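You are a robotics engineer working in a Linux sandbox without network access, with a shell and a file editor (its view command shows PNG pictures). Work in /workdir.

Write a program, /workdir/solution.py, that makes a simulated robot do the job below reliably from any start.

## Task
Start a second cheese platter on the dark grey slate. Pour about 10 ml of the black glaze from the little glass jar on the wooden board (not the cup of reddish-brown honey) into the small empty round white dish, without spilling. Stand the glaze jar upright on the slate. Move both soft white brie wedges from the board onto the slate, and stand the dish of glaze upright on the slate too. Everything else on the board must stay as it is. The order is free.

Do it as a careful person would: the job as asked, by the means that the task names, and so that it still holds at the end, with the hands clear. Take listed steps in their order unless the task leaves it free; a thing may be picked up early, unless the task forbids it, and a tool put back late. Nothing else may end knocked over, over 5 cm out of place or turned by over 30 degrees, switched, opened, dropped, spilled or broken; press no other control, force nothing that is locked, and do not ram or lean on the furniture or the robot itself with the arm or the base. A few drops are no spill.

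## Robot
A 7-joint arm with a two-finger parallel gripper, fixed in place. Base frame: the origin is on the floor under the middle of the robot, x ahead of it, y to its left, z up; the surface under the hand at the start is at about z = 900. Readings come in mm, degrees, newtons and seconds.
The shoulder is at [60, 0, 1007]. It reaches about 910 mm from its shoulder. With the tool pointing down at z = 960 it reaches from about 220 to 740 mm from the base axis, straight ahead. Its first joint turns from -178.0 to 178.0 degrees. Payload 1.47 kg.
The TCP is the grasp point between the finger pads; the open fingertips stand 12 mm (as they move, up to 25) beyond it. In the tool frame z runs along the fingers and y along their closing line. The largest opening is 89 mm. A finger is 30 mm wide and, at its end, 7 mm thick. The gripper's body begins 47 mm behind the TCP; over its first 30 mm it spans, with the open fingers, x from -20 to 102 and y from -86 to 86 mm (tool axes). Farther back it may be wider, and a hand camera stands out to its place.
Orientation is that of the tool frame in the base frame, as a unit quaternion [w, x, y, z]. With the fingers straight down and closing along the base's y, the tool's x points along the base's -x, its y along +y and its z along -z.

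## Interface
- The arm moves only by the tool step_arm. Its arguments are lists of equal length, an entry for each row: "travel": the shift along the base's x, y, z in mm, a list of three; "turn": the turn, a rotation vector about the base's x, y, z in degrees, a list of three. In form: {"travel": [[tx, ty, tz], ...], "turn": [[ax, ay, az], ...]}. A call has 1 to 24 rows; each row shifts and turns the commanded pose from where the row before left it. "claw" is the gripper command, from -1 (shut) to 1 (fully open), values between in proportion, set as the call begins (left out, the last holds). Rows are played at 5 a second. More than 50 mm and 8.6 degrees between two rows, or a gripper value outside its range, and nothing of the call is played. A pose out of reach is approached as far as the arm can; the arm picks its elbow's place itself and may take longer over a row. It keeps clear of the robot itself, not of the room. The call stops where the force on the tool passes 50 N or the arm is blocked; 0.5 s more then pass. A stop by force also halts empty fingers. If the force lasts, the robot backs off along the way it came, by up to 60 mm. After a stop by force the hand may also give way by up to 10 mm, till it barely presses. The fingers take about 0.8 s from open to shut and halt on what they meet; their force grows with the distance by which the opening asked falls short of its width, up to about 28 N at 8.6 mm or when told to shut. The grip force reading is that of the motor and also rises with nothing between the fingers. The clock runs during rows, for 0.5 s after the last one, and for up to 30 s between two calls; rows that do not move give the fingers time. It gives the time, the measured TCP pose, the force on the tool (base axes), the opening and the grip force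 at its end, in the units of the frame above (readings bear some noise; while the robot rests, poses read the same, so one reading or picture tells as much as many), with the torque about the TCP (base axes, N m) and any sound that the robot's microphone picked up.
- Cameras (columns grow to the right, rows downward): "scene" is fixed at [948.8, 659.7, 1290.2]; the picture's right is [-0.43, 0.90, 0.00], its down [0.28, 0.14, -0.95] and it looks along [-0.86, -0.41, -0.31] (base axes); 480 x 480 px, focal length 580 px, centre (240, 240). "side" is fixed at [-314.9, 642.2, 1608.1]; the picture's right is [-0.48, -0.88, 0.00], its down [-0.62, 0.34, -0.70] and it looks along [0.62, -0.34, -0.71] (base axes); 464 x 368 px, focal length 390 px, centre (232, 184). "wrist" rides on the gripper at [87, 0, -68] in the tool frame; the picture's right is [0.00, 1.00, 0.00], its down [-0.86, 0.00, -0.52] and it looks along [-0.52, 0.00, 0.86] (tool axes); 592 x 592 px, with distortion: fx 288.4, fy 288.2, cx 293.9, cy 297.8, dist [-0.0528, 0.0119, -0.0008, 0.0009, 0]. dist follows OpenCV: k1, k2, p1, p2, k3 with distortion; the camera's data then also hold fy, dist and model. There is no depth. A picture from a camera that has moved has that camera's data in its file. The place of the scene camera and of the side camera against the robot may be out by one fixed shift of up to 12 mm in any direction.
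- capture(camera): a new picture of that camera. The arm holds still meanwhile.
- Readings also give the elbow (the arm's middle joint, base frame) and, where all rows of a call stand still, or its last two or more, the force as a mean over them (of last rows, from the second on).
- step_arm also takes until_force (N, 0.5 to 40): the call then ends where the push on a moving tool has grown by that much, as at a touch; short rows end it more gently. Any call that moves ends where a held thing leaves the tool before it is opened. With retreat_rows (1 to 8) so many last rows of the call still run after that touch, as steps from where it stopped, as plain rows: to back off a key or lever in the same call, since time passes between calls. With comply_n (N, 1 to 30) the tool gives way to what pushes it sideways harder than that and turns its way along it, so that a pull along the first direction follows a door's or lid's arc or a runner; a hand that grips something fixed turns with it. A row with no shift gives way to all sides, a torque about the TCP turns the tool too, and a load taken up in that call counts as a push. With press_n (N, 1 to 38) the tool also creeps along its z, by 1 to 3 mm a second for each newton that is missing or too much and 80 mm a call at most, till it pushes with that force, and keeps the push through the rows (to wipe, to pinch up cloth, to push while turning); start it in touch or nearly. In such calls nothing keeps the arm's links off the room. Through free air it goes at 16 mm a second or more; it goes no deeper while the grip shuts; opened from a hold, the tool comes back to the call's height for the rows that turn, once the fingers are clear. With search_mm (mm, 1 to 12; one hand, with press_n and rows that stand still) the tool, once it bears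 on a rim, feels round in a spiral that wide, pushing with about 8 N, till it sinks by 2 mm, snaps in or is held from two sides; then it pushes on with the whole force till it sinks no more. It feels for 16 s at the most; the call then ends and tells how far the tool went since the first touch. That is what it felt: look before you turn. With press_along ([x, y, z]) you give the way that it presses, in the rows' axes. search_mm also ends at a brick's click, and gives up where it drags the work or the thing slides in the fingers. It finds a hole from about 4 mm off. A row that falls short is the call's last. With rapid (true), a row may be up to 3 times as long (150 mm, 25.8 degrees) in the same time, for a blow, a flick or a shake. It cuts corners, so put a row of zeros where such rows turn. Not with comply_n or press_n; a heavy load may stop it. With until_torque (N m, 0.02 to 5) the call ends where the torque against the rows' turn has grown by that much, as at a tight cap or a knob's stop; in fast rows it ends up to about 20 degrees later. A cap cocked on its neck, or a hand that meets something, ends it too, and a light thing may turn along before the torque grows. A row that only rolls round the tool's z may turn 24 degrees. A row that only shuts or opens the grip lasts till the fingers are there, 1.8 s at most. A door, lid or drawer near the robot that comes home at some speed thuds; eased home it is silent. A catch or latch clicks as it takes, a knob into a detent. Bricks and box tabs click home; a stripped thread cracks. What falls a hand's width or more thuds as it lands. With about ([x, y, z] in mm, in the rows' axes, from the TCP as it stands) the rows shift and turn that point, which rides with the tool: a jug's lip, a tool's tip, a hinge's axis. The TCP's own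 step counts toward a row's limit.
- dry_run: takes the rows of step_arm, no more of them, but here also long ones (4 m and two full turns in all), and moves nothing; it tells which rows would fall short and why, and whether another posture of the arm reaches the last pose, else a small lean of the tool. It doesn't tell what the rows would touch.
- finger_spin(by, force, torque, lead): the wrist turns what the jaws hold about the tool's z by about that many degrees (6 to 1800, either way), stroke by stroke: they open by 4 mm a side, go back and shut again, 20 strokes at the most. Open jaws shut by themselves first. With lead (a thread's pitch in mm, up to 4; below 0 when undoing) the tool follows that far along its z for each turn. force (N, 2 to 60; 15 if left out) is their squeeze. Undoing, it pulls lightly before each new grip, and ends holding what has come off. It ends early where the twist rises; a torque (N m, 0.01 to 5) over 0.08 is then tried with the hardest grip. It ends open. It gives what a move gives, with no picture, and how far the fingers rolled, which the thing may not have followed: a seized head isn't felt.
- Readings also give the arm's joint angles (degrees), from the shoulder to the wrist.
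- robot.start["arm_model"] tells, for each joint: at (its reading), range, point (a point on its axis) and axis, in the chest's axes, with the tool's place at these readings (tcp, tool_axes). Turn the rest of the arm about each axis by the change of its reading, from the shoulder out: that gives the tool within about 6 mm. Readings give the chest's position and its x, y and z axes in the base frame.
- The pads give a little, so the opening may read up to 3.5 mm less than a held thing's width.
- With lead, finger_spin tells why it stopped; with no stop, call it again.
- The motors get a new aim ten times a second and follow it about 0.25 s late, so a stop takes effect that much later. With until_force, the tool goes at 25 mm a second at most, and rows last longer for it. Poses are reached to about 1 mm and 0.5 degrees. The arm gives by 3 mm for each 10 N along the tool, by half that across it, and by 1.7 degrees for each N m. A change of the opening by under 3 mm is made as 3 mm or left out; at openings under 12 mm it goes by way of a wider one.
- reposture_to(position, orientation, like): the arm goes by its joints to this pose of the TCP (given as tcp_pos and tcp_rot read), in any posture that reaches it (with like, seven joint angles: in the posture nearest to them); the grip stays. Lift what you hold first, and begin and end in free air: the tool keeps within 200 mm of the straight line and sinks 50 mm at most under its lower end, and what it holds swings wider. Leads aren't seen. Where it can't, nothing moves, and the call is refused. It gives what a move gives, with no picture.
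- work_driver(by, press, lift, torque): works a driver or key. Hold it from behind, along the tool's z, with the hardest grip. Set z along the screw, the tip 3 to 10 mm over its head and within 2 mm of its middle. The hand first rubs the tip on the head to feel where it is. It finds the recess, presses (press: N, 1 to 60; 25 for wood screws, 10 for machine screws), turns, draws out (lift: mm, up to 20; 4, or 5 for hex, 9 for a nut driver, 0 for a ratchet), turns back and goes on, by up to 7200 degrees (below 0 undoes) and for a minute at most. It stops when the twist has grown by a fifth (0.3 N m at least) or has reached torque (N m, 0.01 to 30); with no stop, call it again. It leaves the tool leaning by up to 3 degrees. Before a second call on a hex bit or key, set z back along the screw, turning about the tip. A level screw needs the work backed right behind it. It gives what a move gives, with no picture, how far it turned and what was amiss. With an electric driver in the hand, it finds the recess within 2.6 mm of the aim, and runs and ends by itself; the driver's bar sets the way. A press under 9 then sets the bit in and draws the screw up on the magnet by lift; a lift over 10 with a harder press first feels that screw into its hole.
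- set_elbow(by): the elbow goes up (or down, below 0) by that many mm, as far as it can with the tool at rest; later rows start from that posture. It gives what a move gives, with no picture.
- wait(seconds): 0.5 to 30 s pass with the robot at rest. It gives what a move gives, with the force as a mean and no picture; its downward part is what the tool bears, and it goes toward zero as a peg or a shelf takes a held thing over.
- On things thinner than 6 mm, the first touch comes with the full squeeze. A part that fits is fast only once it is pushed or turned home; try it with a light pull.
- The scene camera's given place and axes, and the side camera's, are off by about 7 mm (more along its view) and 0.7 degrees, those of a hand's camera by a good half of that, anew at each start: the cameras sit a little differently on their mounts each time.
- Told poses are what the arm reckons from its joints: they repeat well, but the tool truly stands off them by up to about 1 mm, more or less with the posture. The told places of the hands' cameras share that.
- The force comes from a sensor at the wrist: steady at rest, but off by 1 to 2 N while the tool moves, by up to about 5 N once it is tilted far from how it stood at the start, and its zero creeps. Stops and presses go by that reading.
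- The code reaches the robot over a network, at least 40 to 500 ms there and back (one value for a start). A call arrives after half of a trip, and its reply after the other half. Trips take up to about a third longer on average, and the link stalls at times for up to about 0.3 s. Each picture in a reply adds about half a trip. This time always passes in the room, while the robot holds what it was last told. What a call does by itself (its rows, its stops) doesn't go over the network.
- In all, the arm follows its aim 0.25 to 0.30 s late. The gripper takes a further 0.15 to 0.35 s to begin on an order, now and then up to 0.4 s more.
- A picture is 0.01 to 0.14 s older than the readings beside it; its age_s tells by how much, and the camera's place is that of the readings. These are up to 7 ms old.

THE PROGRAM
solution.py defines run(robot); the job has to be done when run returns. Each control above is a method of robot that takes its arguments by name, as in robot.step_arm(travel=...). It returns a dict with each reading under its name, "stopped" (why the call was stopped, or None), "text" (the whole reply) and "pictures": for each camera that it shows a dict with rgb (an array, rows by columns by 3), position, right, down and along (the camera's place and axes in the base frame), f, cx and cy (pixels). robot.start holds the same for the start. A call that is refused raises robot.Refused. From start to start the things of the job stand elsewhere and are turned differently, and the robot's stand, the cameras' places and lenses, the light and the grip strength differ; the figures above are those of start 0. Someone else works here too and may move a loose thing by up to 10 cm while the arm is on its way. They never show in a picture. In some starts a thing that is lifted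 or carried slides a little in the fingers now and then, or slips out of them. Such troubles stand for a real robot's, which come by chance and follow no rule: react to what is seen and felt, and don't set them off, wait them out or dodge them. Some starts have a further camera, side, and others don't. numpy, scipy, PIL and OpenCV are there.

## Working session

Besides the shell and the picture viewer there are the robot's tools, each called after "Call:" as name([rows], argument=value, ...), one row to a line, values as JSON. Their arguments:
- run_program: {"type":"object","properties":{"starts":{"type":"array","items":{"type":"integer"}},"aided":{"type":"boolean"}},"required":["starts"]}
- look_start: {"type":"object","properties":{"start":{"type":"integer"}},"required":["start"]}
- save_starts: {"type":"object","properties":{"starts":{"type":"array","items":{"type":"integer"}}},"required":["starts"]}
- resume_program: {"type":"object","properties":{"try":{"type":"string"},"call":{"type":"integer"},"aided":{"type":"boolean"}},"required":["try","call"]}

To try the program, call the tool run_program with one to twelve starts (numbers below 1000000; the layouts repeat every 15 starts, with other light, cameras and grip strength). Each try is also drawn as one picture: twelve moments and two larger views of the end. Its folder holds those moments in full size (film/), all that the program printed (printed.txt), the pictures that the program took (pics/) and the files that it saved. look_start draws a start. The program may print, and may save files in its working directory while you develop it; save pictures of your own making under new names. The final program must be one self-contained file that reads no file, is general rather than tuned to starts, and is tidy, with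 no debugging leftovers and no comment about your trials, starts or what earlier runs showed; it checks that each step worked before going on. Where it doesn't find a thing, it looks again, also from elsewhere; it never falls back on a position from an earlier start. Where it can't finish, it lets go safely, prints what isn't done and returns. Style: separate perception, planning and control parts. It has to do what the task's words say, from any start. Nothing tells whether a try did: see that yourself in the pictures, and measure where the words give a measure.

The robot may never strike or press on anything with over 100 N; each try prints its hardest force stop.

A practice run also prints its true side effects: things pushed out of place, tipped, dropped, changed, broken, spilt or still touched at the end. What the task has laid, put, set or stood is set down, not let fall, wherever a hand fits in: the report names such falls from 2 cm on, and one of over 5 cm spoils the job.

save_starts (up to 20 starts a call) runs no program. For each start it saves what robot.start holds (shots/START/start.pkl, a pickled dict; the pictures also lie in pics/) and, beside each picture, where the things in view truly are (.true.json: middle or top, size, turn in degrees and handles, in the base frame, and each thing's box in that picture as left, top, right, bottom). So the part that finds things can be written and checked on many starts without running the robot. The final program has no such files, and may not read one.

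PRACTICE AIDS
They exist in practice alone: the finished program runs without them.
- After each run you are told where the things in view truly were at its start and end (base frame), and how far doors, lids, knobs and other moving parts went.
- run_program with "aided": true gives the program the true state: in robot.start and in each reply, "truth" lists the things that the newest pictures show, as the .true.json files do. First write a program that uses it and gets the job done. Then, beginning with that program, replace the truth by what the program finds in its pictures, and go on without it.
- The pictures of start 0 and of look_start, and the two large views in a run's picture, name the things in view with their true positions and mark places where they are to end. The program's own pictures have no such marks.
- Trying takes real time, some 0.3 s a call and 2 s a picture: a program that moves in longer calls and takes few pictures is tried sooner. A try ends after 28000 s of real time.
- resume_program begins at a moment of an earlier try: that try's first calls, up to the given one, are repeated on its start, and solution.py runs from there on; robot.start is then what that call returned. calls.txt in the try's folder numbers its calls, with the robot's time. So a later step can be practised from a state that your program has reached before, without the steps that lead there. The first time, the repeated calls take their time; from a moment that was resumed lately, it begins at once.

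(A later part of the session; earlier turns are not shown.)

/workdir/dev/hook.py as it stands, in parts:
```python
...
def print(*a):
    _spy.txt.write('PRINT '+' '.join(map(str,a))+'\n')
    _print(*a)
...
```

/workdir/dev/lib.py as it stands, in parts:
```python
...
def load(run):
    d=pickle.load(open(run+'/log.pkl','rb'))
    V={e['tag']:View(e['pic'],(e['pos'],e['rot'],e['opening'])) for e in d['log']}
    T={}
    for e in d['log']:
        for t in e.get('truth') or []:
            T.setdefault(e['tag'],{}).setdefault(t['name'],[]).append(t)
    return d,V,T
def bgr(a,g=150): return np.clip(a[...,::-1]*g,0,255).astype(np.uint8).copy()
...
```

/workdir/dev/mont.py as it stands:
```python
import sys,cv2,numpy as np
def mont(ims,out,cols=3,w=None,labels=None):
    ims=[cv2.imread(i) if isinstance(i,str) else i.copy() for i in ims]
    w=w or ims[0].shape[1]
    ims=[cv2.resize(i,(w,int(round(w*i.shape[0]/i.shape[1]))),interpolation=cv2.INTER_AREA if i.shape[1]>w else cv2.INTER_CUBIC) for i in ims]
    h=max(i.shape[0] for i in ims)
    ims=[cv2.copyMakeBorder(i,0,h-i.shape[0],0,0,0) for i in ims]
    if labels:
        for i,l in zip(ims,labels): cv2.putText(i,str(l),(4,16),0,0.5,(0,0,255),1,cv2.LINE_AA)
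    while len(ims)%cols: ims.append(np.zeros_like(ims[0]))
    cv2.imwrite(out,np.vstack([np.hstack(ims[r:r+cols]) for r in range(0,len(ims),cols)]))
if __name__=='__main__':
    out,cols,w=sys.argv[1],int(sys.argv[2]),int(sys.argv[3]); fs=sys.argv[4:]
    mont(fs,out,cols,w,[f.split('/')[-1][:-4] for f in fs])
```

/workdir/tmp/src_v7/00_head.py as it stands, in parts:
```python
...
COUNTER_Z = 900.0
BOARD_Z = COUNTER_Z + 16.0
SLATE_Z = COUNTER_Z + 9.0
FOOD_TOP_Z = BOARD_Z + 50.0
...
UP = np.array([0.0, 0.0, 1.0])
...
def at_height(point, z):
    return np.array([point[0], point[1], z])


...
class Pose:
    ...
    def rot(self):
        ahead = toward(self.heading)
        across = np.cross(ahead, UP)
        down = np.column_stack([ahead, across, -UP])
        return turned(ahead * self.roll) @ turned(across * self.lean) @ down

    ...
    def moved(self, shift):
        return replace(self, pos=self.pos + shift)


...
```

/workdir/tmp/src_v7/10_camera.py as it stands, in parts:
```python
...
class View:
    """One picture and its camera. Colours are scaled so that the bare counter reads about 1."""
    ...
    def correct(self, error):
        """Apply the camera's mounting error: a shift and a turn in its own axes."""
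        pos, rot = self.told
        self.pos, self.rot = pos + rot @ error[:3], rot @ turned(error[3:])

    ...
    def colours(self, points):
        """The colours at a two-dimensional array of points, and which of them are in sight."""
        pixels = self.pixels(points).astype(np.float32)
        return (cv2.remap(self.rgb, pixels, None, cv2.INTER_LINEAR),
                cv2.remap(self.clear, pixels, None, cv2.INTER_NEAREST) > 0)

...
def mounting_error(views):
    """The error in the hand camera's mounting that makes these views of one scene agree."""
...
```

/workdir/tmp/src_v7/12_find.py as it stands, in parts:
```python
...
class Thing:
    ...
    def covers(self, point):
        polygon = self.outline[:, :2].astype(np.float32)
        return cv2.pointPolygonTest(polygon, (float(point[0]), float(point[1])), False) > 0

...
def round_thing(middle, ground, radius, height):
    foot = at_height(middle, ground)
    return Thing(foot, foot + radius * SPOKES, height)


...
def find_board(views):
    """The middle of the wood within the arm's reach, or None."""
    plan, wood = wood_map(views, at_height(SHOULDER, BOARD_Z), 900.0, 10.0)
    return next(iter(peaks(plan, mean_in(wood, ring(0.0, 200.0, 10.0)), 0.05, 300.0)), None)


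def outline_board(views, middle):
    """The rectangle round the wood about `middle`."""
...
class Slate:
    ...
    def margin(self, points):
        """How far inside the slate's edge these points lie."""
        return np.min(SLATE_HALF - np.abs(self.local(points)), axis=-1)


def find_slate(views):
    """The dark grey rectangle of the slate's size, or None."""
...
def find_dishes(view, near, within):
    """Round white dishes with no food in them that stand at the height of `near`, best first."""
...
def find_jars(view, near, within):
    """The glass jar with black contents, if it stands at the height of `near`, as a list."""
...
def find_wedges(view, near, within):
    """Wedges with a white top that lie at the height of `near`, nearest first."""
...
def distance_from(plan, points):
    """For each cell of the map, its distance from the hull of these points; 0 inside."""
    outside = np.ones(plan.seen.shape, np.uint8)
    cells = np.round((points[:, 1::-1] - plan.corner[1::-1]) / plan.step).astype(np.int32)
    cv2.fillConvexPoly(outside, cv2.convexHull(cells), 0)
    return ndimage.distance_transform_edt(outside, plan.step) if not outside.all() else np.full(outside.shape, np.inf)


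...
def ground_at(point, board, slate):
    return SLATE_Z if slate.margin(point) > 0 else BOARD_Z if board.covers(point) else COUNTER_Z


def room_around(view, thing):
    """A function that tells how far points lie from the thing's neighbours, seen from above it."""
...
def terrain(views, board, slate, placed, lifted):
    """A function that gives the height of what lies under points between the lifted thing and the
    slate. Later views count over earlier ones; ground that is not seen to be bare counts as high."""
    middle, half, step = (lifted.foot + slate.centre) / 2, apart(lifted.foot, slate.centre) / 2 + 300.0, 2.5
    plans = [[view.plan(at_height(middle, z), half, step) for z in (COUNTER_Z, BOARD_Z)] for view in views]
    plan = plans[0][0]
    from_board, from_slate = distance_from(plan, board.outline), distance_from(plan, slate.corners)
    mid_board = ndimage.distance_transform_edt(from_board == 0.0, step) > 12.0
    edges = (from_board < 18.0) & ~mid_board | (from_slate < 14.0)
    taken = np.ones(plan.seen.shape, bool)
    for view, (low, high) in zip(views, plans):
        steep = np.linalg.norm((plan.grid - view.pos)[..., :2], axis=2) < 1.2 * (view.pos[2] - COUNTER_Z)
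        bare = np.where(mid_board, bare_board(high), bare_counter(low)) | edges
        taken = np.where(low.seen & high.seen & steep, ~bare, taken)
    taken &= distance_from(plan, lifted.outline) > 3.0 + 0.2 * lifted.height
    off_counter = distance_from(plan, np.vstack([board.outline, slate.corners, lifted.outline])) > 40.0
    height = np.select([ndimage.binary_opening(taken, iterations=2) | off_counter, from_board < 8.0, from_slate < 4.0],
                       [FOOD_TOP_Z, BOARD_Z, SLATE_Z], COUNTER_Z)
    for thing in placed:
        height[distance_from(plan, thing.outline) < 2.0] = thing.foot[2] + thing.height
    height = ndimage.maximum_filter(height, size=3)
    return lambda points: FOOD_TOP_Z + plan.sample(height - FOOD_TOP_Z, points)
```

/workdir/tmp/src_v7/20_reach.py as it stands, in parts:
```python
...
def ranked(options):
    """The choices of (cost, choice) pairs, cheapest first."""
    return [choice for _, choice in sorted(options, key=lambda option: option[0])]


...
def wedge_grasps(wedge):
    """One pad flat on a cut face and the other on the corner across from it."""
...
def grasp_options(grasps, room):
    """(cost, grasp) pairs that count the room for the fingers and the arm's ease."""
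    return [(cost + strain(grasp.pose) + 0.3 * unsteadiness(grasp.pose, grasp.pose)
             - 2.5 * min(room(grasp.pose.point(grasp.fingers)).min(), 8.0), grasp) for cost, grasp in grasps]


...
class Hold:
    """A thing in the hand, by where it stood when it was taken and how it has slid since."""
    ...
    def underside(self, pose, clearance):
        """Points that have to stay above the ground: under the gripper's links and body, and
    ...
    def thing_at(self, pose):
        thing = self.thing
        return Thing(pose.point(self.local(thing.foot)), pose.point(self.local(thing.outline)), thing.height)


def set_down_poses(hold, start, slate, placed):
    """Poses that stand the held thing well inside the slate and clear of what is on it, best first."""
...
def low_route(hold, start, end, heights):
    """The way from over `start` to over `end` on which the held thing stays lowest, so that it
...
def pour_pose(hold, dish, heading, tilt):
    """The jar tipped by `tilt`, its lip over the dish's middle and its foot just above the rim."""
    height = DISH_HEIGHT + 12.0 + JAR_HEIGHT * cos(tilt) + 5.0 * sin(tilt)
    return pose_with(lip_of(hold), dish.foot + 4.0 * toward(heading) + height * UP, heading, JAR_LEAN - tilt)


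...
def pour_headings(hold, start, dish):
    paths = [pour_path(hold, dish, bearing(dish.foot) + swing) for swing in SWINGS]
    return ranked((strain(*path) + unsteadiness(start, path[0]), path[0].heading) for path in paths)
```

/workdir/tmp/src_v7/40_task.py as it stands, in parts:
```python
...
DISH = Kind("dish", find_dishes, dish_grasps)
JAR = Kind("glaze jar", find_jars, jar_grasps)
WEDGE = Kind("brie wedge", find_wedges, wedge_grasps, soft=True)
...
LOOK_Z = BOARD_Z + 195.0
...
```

View /workdir/runs/035_start122/film.png

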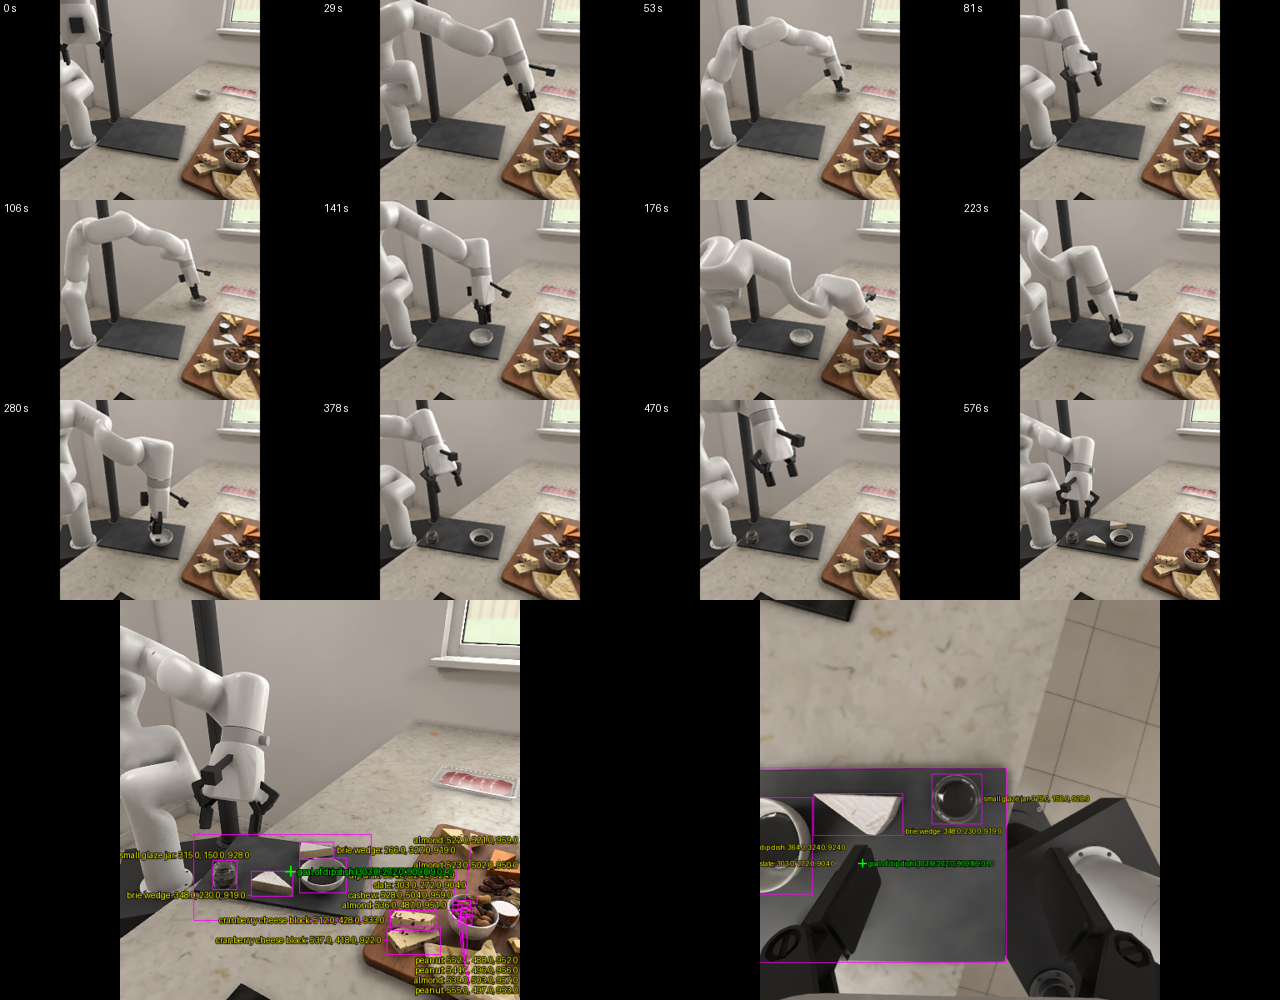

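```bash
cd /workdir && ls runs/035_start122/film; ls runs/035_start122/pics | grep png | tr '\n' ' '; python - <<'P'
from PIL import Image
import glob
fs=sorted(glob.glob('runs/035_start122/film/*'))
ims=[Image.open(f).convert('RGB') for f in fs]
print([i.size for i in ims])
W=Image.new('RGB',(4*400,3*400))
for k,i in enumerate(ims[:12]):
    w,h=i.size
    W.paste(i.crop((int(w*.58),int(h*.58),w,h)).resize((400,400),Image.LANCZOS),(k%4*400,k//4*400))
W.save('tmp/b.png')
P
```

```text
00_0s.png
01_29s.png
02_53s.png
03_81s.png
04_106s.png
05_141s.png
06_176s.png
07_223s.png
08_280s.png
09_378s.png
10_470s.png
11_576s.png
000_scene.png 000_side.png 000_wrist.png 002_wrist.png 005_wrist.png 007_wrist.png 010_wrist.png 012_wrist.png 015_wrist.png 017_wrist.png 022_wrist.png 029_wrist.png 056_wrist.png 059_wrist.png 066_wrist.png 096_wrist.png 099_wrist.png 107_wrist.png 114_wrist.png 117_wrist.png 120_wrist.png 123_wrist.png 125_wrist.png 128_wrist.png 130_wrist.png 135_wrist.png 138_wrist.png 142_wrist.png 145_wrist.png 149_wrist.png 152_wrist.png 156_wrist.png 159_wrist.png 163_wrist.png 166_wrist.png 169_wrist.png 173_wrist.png 176_wrist.png 180_wrist.png 183_wrist.png 186_wrist.png 190_wrist.png 193_wrist.png 196_wrist.png 217_wrist.png 222_wrist.png 225_wrist.png 231_wrist.png 236_wrist.png 265_wrist.png 271_wrist.png 276_wrist.png 281_wrist.png 314_wrist.png 319_wrist.png [(640, 400), (640, 400), (640, 400), (640, 400), (640, 400), (640, 400), (640, 400), (640, 400), (640, 400), (640, 400), (640, 400), (640, 400)]
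```

View /workdir/tmp/b.png

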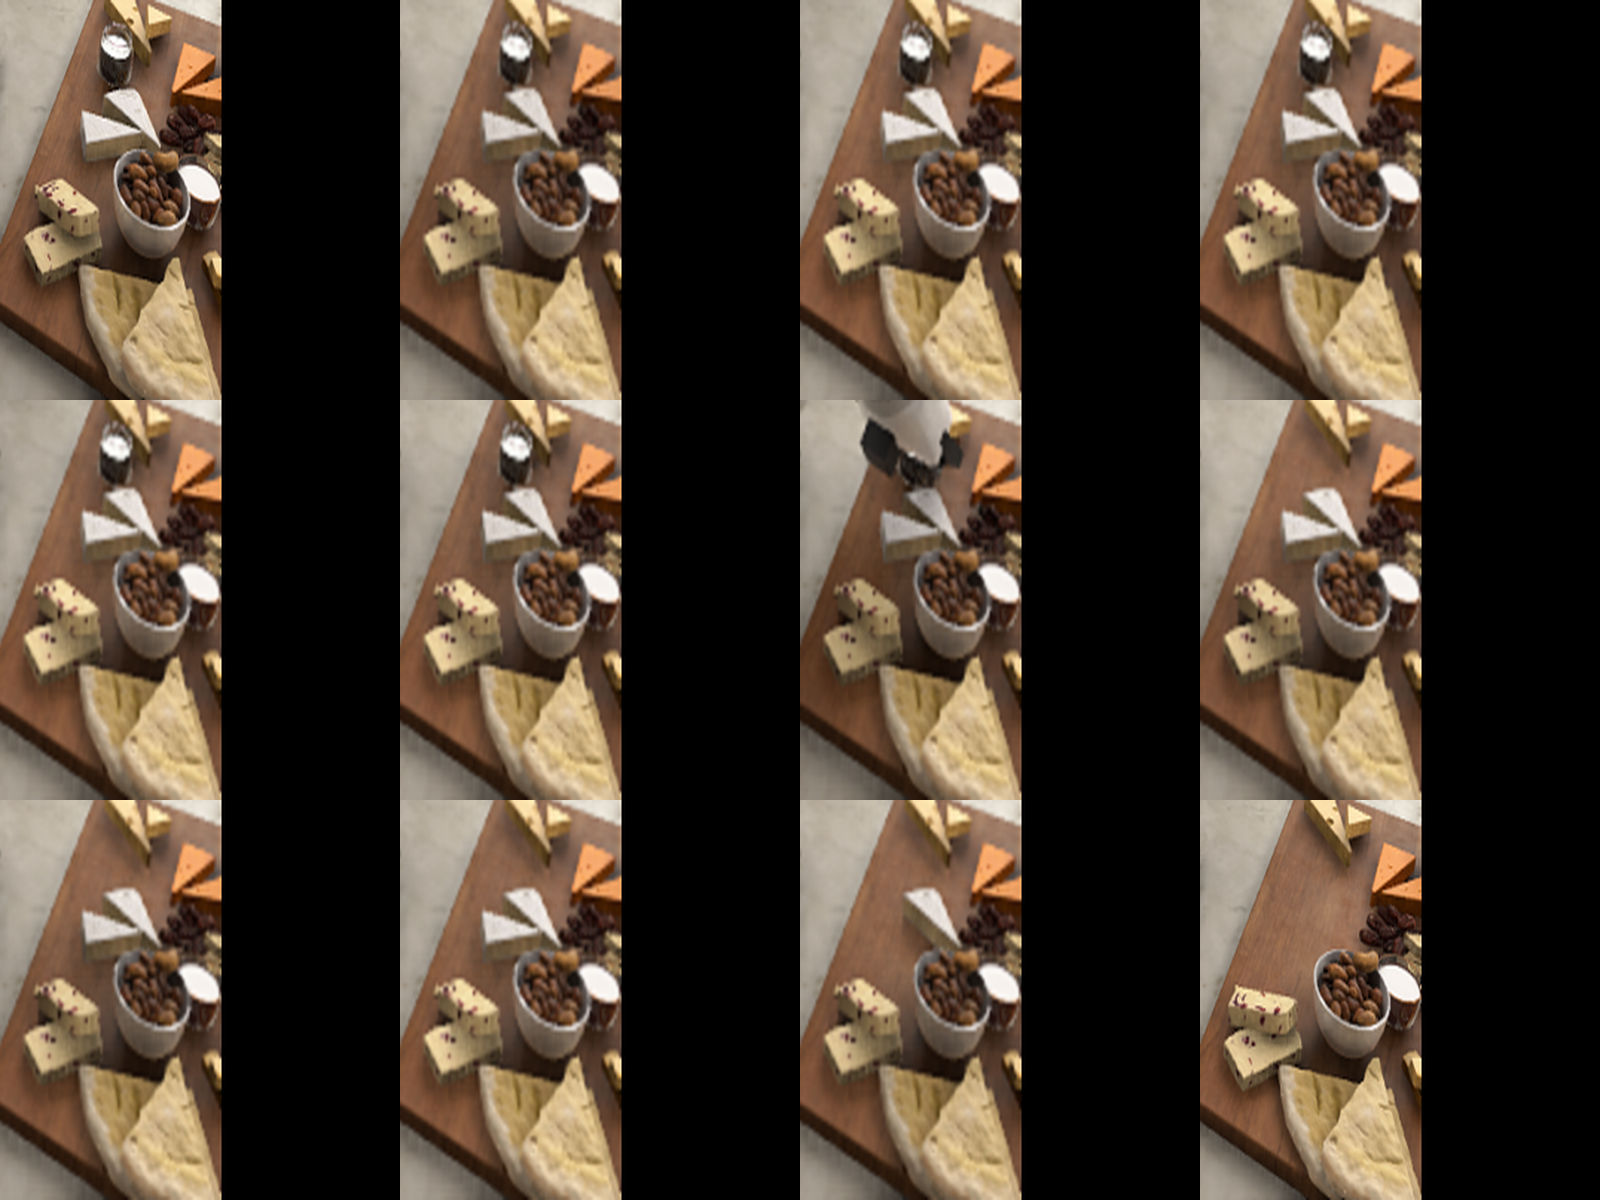

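View /workdir/tmp/a.png

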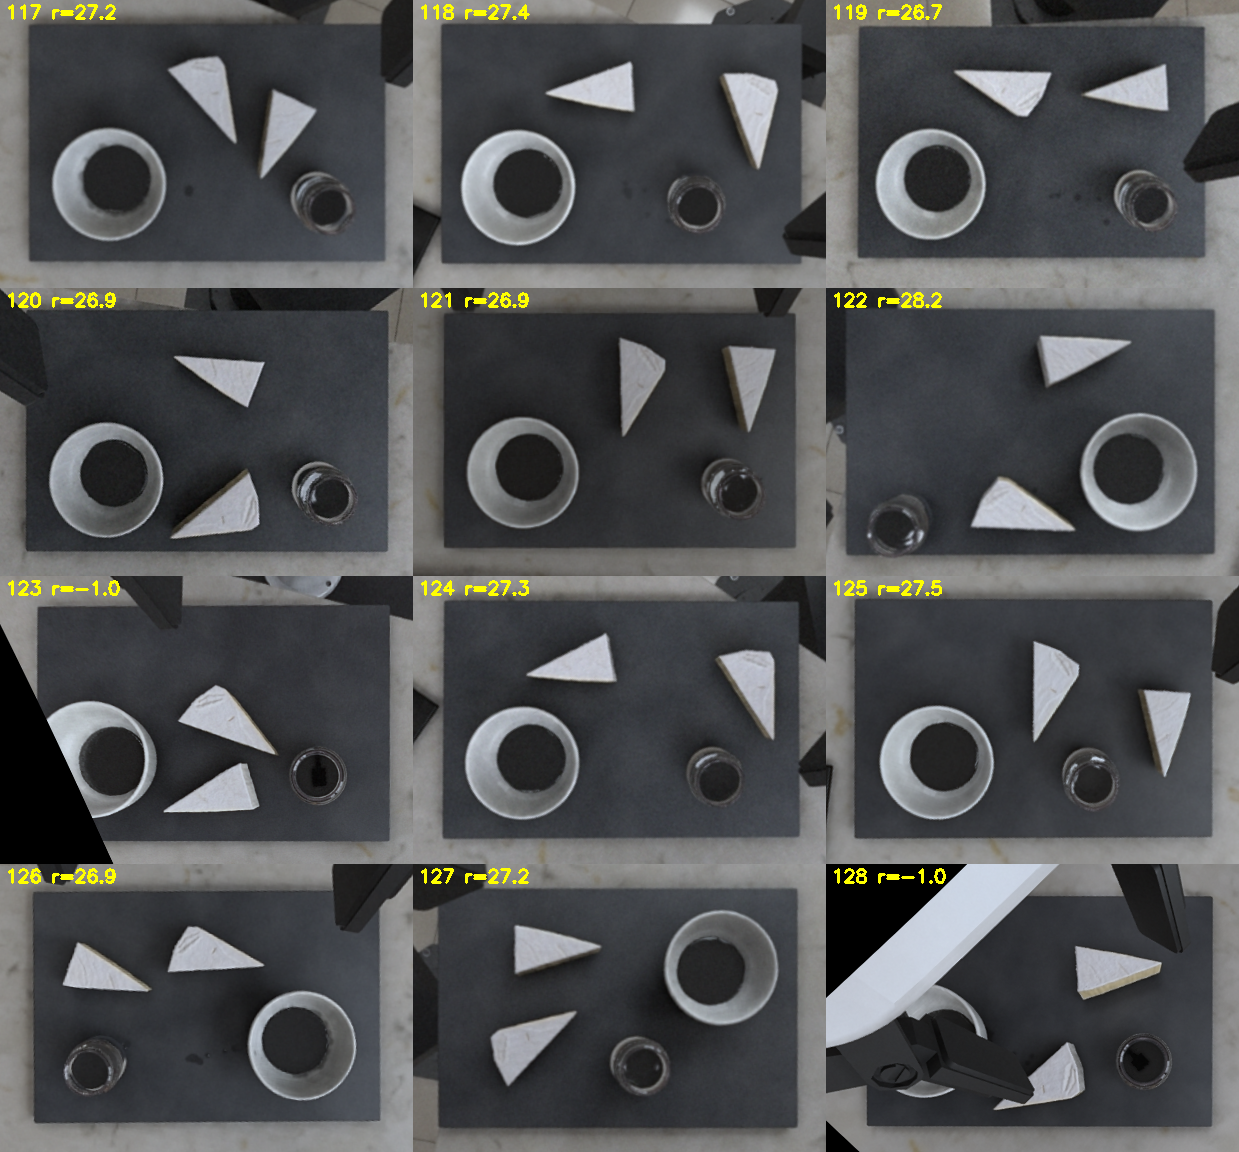

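```bash
cd /workdir && cat dev/lib.py; cat runs/035_start122/pics/276_wrist.json; sed -n '225,275p' runs/035_start122/calls.txt | tr '\n' ';'
```

```text
import glob,pickle,sys,time
sys.path.insert(0,'/workdir/dev')
from mont import mont
for _f in sorted(glob.glob('/workdir/src/*.py')): exec(compile(open(_f).read(),_f,'exec'))
def load(run):
    d=pickle.load(open(run+'/log.pkl','rb'))
    V={e['tag']:View(e['pic'],(e['pos'],e['rot'],e['opening'])) for e in d['log']}
    T={}
    for e in d['log']:
        for t in e.get('truth') or []:
            T.setdefault(e['tag'],{}).setdefault(t['name'],[]).append(t)
    return d,V,T
def bgr(a,g=150): return np.clip(a[...,::-1]*g,0,255).astype(np.uint8).copy()
RUNS=sorted(glob.glob('/workdir/runs/012_start*'))
def loadc(r):
    d,V,T=load(r); e=pickle.load(open(r+'/err.pkl','rb'))
    for v in V.values(): v.correct(e)
    return d,V,T
def tr(T,name,tag=None):
    for k in ([tag] if tag else T):
        if name in T.get(k,{}): return T[k][name]
{"position": [438.2, 558.6, 1110.8], "right": [0.827, -0.5622, 0.0036], "down": [-0.5622, -0.8269, 0.0138], "along": [-0.0047, -0.0134, -0.9999], "f": 288.4, "cx": 293.9, "cy": 297.8, "fy": 288.2, "dist": [-0.0528, 0.0119, -0.0008, 0.0009, 0], "model": "radial", "age_s": 0.119}225 474.1 s step_arm;226 475.9 s step_arm;227 476.5 s capture;228 478.1 s step_arm;229 479.8 s step_arm;230 483.0 s reposture_to;231 484.7 s step_arm;232 485.1 s capture;233 486.0 s dry_run;234 487.6 s step_arm;235 490.3 s step_arm;236 491.8 s step_arm;237 492.1 s capture;238 494.2 s step_arm;239 495.6 s wait;240 500.3 s step_arm;241 502.4 s step_arm;242 503.8 s wait;243 505.7 s step_arm;244 507.1 s wait;245 508.3 s step_arm;246 509.7 s wait;247 511.4 s step_arm;248 512.9 s wait;249 514.5 s step_arm;250 515.1 s dry_run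;251 519.3 s step_arm;252 523.8 s step_arm;253 528.1 s step_arm;254 532.3 s step_arm;255 536.8 s step_arm;256 541.2 s step_arm;257 545.6 s step_arm;258 550.0 s step_arm;259 553.7 s step_arm;260 555.4 s step_arm;261 556.8 s wait;262 559.1 s step_arm;263 560.5 s step_arm;264 563.0 s step_arm;265 564.8 s step_arm;266 566.3 s wait;267 566.7 s capture;268 569.3 s reposture_to;269 573.4 s step_arm;270 575.0 s step_arm;271 575.3 s capture;
```

```bash
cd /workdir && cat > dev/recon.py <<'P'
exec(open('/workdir/dev/lib.py').read())
import json
from PIL import Image
CAM=np.array([87.,0,-68]); 
CAMROT=np.column_stack([[0,1,0],[-0.857,0,-0.515],[-0.515,0,0.857]])
def view(r,n,opening=89.):
    f=f'{r}/pics/{n:03d}_wrist.json'
    p=json.load(open(f)); p['rgb']=np.array(Image.open(f[:-5]+'.png').convert('RGB'))
    R=np.column_stack([p[a] for a in('right','down','along')]); rot=R@CAMROT.T; pos=np.array(p['position'])-rot@CAM
    return View(p,(pos,rot,opening))
def nums(r): return [int(f[-14:-11]) for f in sorted(glob.glob(r+'/pics/*wrist.json'))]
def survey(r):
    n=nums(r); wide=[view(r,k) for k in n[1:4]]; close=[view(r,k) for k in n[4:8]]
    board=find_board(wide); err=mounting_error(wide+close)
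    return wide,close,err,outline_board(wide,board),find_slate(wide)
P
cat > tmp/r122.py <<'P'
exec(open('/workdir/dev/recon.py').read())
r='runs/035_start122'
wide,close,err,board,slate=survey(r); print(err)
def V(n):
    v=view(r,n); v.correct(err); return v
vs=V(265); v2=V(271); v=V(276); hv=V(281)
print(vs.pos,v2.pos,v.pos,hv.pos,hv.rot[:,2])
slate=find_slate([vs]) or slate
thing=find_wedges(v,np.array([439,560,916.]),60)[0]; print(thing.foot)
placed=find_dishes(vs,slate.centre,160)[:1]+[round_thing(np.array([315,150,0.]),SLATE_Z,21,39)]+find_wedges(v2,slate.centre,200)
print([p.foot for p in placed])
g=ranked(grasp_options(wedge_grasps(thing),room_around(v,thing)))[0]; print(g)
H=terrain(wide+[vs,v],board,slate,placed,thing)
hold=Hold(thing,g); start=g.pose.moved(10*UP)
poses=set_down_poses(hold,start,slate,placed); print(hold.thing_at(poses[0]).foot,poses[0])
route=low_route(hold,start,poses[0],H)
X,Y=np.meshgrid(np.arange(200,700,.5),np.arange(100,700,.5),indexing='ij'); P=np.stack([X,Y,0*X+930],-1)
h=H(P); im=bgr(wide[1].colours(P)[0]); im2=cv2.applyColorMap(((h-900)*3.5).astype(np.uint8),cv2.COLORMAP_JET)
im=(im*.65+im2*.35).astype(np.uint8)
for p in route[::4]:
    t=hold.thing_at(p); cv2.polylines(im,[((t.outline[:,1::-1]-[100,200])*2).astype(np.int32)],1,(255,255,255),1)
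    cv2.putText(im,'%d'%t.foot[2],tuple(((t.foot[1::-1]-[100,200])*2).astype(int)),0,.4,(0,255,255))
    for q in hold.underside(p,10)[-34:]:
        if q[2]<975: cv2.circle(im,tuple(((q[1::-1]-[100,200])*2).astype(int)),2,(255,0,255),-1)
cv2.imwrite('tmp/b.png',im)
P
python tmp/r122.py
```

```text
[ 1.30741443 -1.28327511  6.16285777  0.40628343 -0.23298504 -0.71397931]
[ 283.634769    248.01142944 1192.10984181] [ 313.93649413  147.37525814 1104.51542397] [ 439.97345304  558.84340942 1104.62484335] [ 486.06923556  582.90783175 1072.02353464] [-0.25009744 -0.09991806 -0.96305122]
[439.04308337 560.06047198 916.        ]
[array([365.04213351, 324.472824  , 909.        ]), array([315., 150., 909.])]
Grasp(pose=Pose(pos=array([426.1123846 , 559.91224974, 945.79274313]), heading=21.96057431326505, lean=15.0, roll=0.0), opening=49.267452844700486, width=36.267452844700486)
[348.61748759 229.85050928 909.        ] Pose(pos=array([338.32114149, 222.02681466, 938.79274313]), heading=58.5332744673552, lean=15.0, roll=0.0)
```

View /workdir/tmp/b.png

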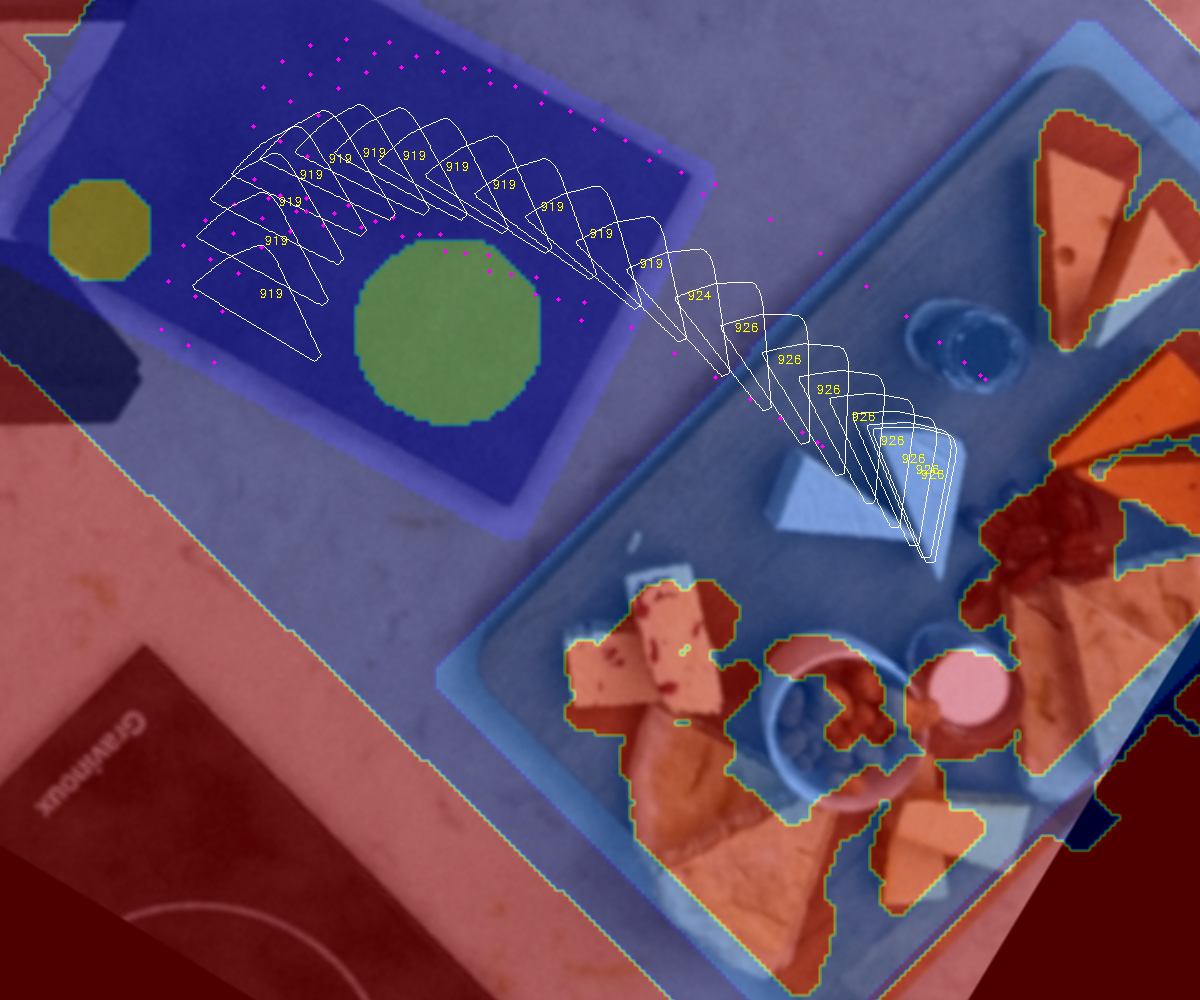

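```bash
cd /workdir && sed -i 's/+find_wedges(v2,slate.centre,200)/+find_wedges(vs,slate.centre,200)/' tmp/r122.py && python tmp/r122.py
```

```text
[ 1.30741443 -1.28327511  6.16285777  0.40628343 -0.23298504 -0.71397931]
[ 283.634769    248.01142944 1192.10984181] [ 313.93649413  147.37525814 1104.51542397] [ 439.97345304  558.84340942 1104.62484335] [ 486.06923556  582.90783175 1072.02353464] [-0.25009744 -0.09991806 -0.96305122]
[439.04308337 560.06047198 916.        ]
[array([365.04213351, 324.472824  , 909.        ]), array([315., 150., 909.]), array([265.5579571 , 327.71692022, 909.        ])]
Grasp(pose=Pose(pos=array([426.1123846 , 559.91224974, 945.79274313]), heading=21.96057431326505, lean=15.0, roll=0.0), opening=49.267452844700486, width=36.267452844700486)
[348.61748759 229.85050928 909.        ] Pose(pos=array([338.32114149, 222.02681466, 938.79274313]), heading=58.5332744673552, lean=15.0, roll=0.0)
```

View /workdir/tmp/b.png

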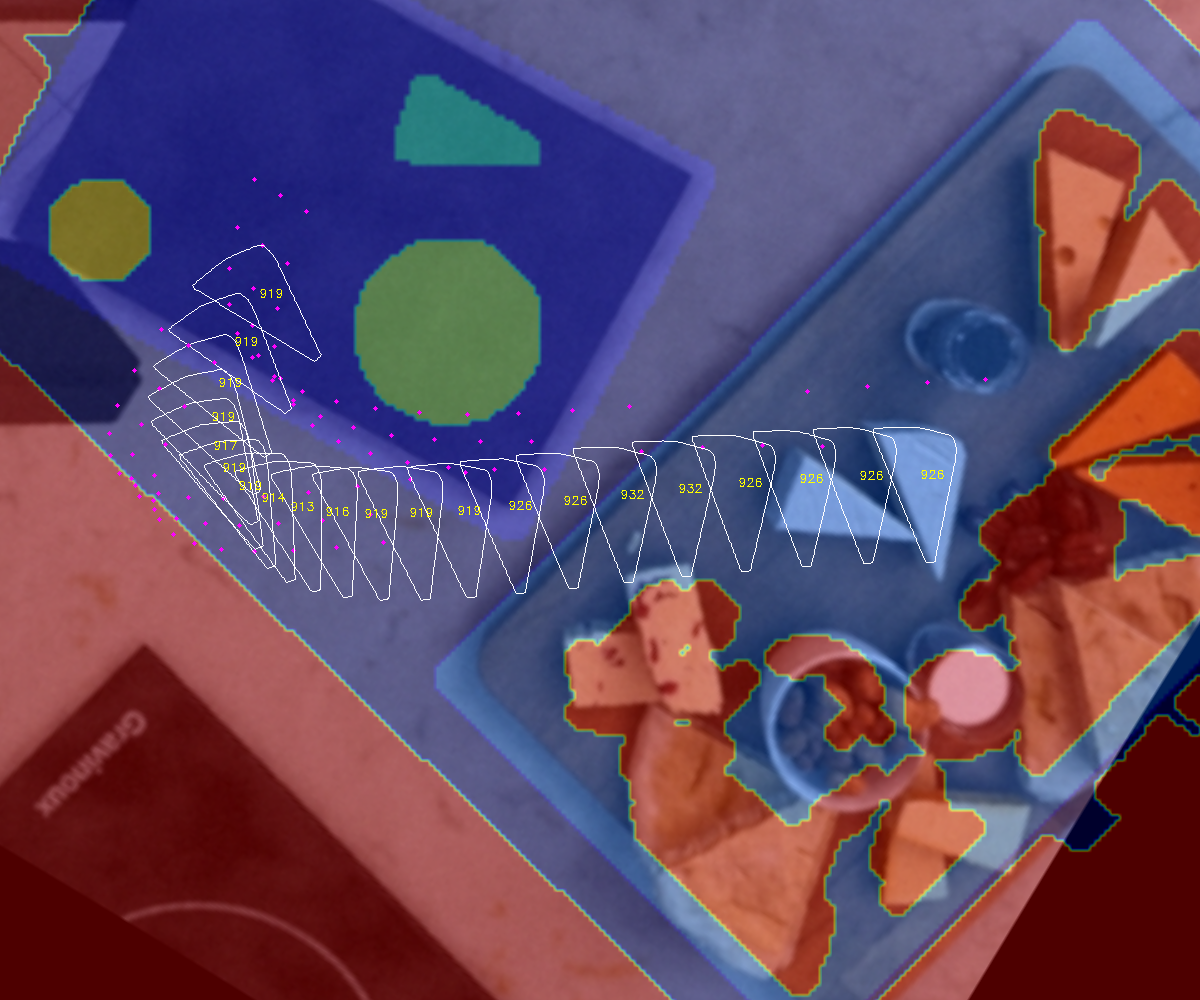

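```bash
cd /workdir && cat > dev/picks.py <<'P'
"""collect, per run, the inputs of every pick's planning (pickled as plain data)"""
exec(open('/workdir/dev/recon.py').read())
import os
def picks(r):
    wide,close,err,board,slate=survey(r)
    N=nums(r)[8:]; Vs=[]
    for n in N:
        v=view(r,n); v.correct(err); Vs.append(v)
    last=wide[-1]; placed={}; out=[]
    for i,v in enumerate(Vs):
        if v.pos[2]>1170 and v.rot[2,2]<-0.9:
            s=find_slate([v])
            if s is not None:
                slate,last=s,v
                placed=dict(d=find_dishes(v,s.centre,160.)[:1],j=find_jars(v,s.centre,160.) or placed.get('j',[]),w=find_wedges(v,s.centre,160.))
                placed={k:[t for t in x if s.margin(t.foot)>0] for k,x in placed.items()}
        elif abs(v.pos[2]-LOOK_Z)<15 and v.rot[2,2]<-0.9 and i+1<len(Vs) and Vs[i+1].pos[2]<v.pos[2]-15:
            g=at_height(v.pos,ground_at(v.pos,board,slate))
            for kind in (DISH,JAR,WEDGE):
                t=kind.find(v,g,22.)
                if t:
                    out.append((N[i],kind,t[0],v,wide+[last,v],board,slate,dict(placed))); break
    return out
def plan(p):
    n,kind,thing,v,views,board,slate,placed=p
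    pl=[t for x in placed.values() for t in x if not t.covers(thing.foot)]
    g=ranked(grasp_options(kind.grasps(thing),room_around(v,thing)))[0]
    H=terrain(views,board,slate,pl,thing); hold=Hold(thing,g); start=g.pose.moved(10*UP); routes=[]
    if kind is JAR and placed.get('d'):
        d=placed['d'][0]; e=pour_pose(hold,d,pour_headings(hold,start,d)[0],0.)
        routes.append(low_route(hold,start,e,H)); start=e
    routes.append(low_route(hold,start,set_down_poses(hold,start,slate,pl)[0],H))
    return hold,H,routes
def draw(p,hold,H,routes,s=0.8):
    c=(p[2].foot+p[6].centre)/2
    X,Y=np.meshgrid(c[0]+np.arange(-260,260,1/s),c[1]+np.arange(-260,260,1/s),indexing='ij'); P=np.stack([X,Y,0*X+930],-1); o=np.array([Y[0,0],X[0,0]])
    im=bgr(p[4][1].colours(P)[0]); im2=cv2.applyColorMap(((H(P)-900)*3.5).astype(np.uint8),cv2.COLORMAP_JET)
    im=(im*.7+im2*.3).astype(np.uint8)
    for route in routes:
        for q in route[::5]:
            t=hold.thing_at(q); col=(255,255,255) if t.foot[2]<945 else (0,255,255) if t.foot[2]<962 else (255,0,255)
            cv2.polylines(im,[((t.outline[:,1::-1]-o)*s).astype(np.int32)],1,col,1)
    return im
P
cat > tmp/cmp.py <<'P'
exec(open('/workdir/dev/picks.py').read())
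from multiprocessing import Pool
old={}
for f in sorted(glob.glob('/workdir/tmp/src_v7/*.py')): exec(open(f).read(),old)
new_terrain=terrain
def one(r):
    global terrain
    res=[];ims=[]
    for p in picks(r):
        z=[]
        for terrain in (old['terrain'],new_terrain):
            hold,H,routes=plan(p)
            z.append(max(hold.thing_at(q).foot[2] for q in routes[0]))
        res.append('%s %d>%d'%(p[1].name[0],z[0],z[1]))
        im=draw(p,hold,H,routes); cv2.putText(im,r[-3:]+' '+res[-1],(5,18),0,.6,(0,255,255),2); ims.append(im)
    return r[5:]+' '+' | '.join(res),ims
with Pool(4) as P: R=P.map(one,sys.argv[1:])
for t,_ in R: print(t)
pickle.dump([i for _,x in R for i in x],open('tmp/ims.pkl','wb'))
P
python - <<'P'
s=open('/workdir/src/12_find.py').read()
old=s[s.index("    taken &= distance_from(plan, lifted.outline) > 3.0"):s.index("    for thing in placed:\n        height[")]
new='''    from_lifted = distance_from(plan, lifted.outline)
    taken = ndimage.binary_opening(taken & (from_lifted > 3.0 + 0.2 * lifted.height), iterations=2)
    berth = np.minimum(0.2 * from_lifted, 20.0)  # seen at a slant, what overhangs shows farther off than it is
    taken = ndimage.distance_transform_edt(~taken, step) <= berth
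    off_counter = distance_from(plan, np.vstack([board.outline, slate.corners, lifted.outline])) > 40.0
    height = np.select([taken & (from_slate > 4.0) | off_counter, from_board < 8.0, from_slate < 4.0],
                       [FOOD_TOP_Z, BOARD_Z, SLATE_Z], COUNTER_Z)
'''
s=s.replace(old,new).replace("height[distance_from(plan, thing.outline) < 2.0]","height[distance_from(plan, thing.outline) < 4.0]")
open('/workdir/src/12_find.py','w').write(s)
P
nproc; time OMP_NUM_THREADS=1 python tmp/cmp.py runs/035_start*
```

```text
2
035_start117 d 919>919 | d 919>919 | g 948>948 | b 926>930 | b 926>928
035_start118 d 919>919 | b 948>955 | b 926>926
035_start119 d 919>919 | g 948>948 | b 926>926 | b 926>948
035_start120 d 919>919 | b 926>926 | b 926>926
035_start121 d 920>920 | g 948>948 | b 930>928 | b 926>926
035_start122 d 919>919 | d 919>919 | b 926>926 | b 944>938
035_start123 d 919>919 | g 948>948 | b 926>926 | b 926>926
035_start124 d 920>920 | g 948>948 | g 948>948 | b 948>948 | b 926>926
035_start125 d 920>920 | g 948>948 | b 926>926 | b 938>938
035_start126 d 919>919 | g 948>948 | b 926>926 | b 935>948
035_start127 d 920>920 | d 919>919 | b 926>926 | b 926>926
035_start128 d 920>920 | g 948>948 | b 926>926 | b 926>926 | b 926>926
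real	1m13.838s
user	2m19.060s
sys	0m2.702s
```

```bash
cd /workdir && cat > tmp/show.py <<'P'
import pickle,numpy as np,cv2,sys
I=pickle.load(open('tmp/ims.pkl','rb')); print(len(I))
I=[I[int(k)] for k in sys.argv[1:]]
while len(I)%4: I.append(I[0]*0)
cv2.imwrite('tmp/b.png',np.vstack([np.hstack(I[i:i+4]) for i in range(0,len(I),4)]))
P
python tmp/show.py 2 3 6 9 11 16 17 22 24 30 35 39
```

```text
49
```

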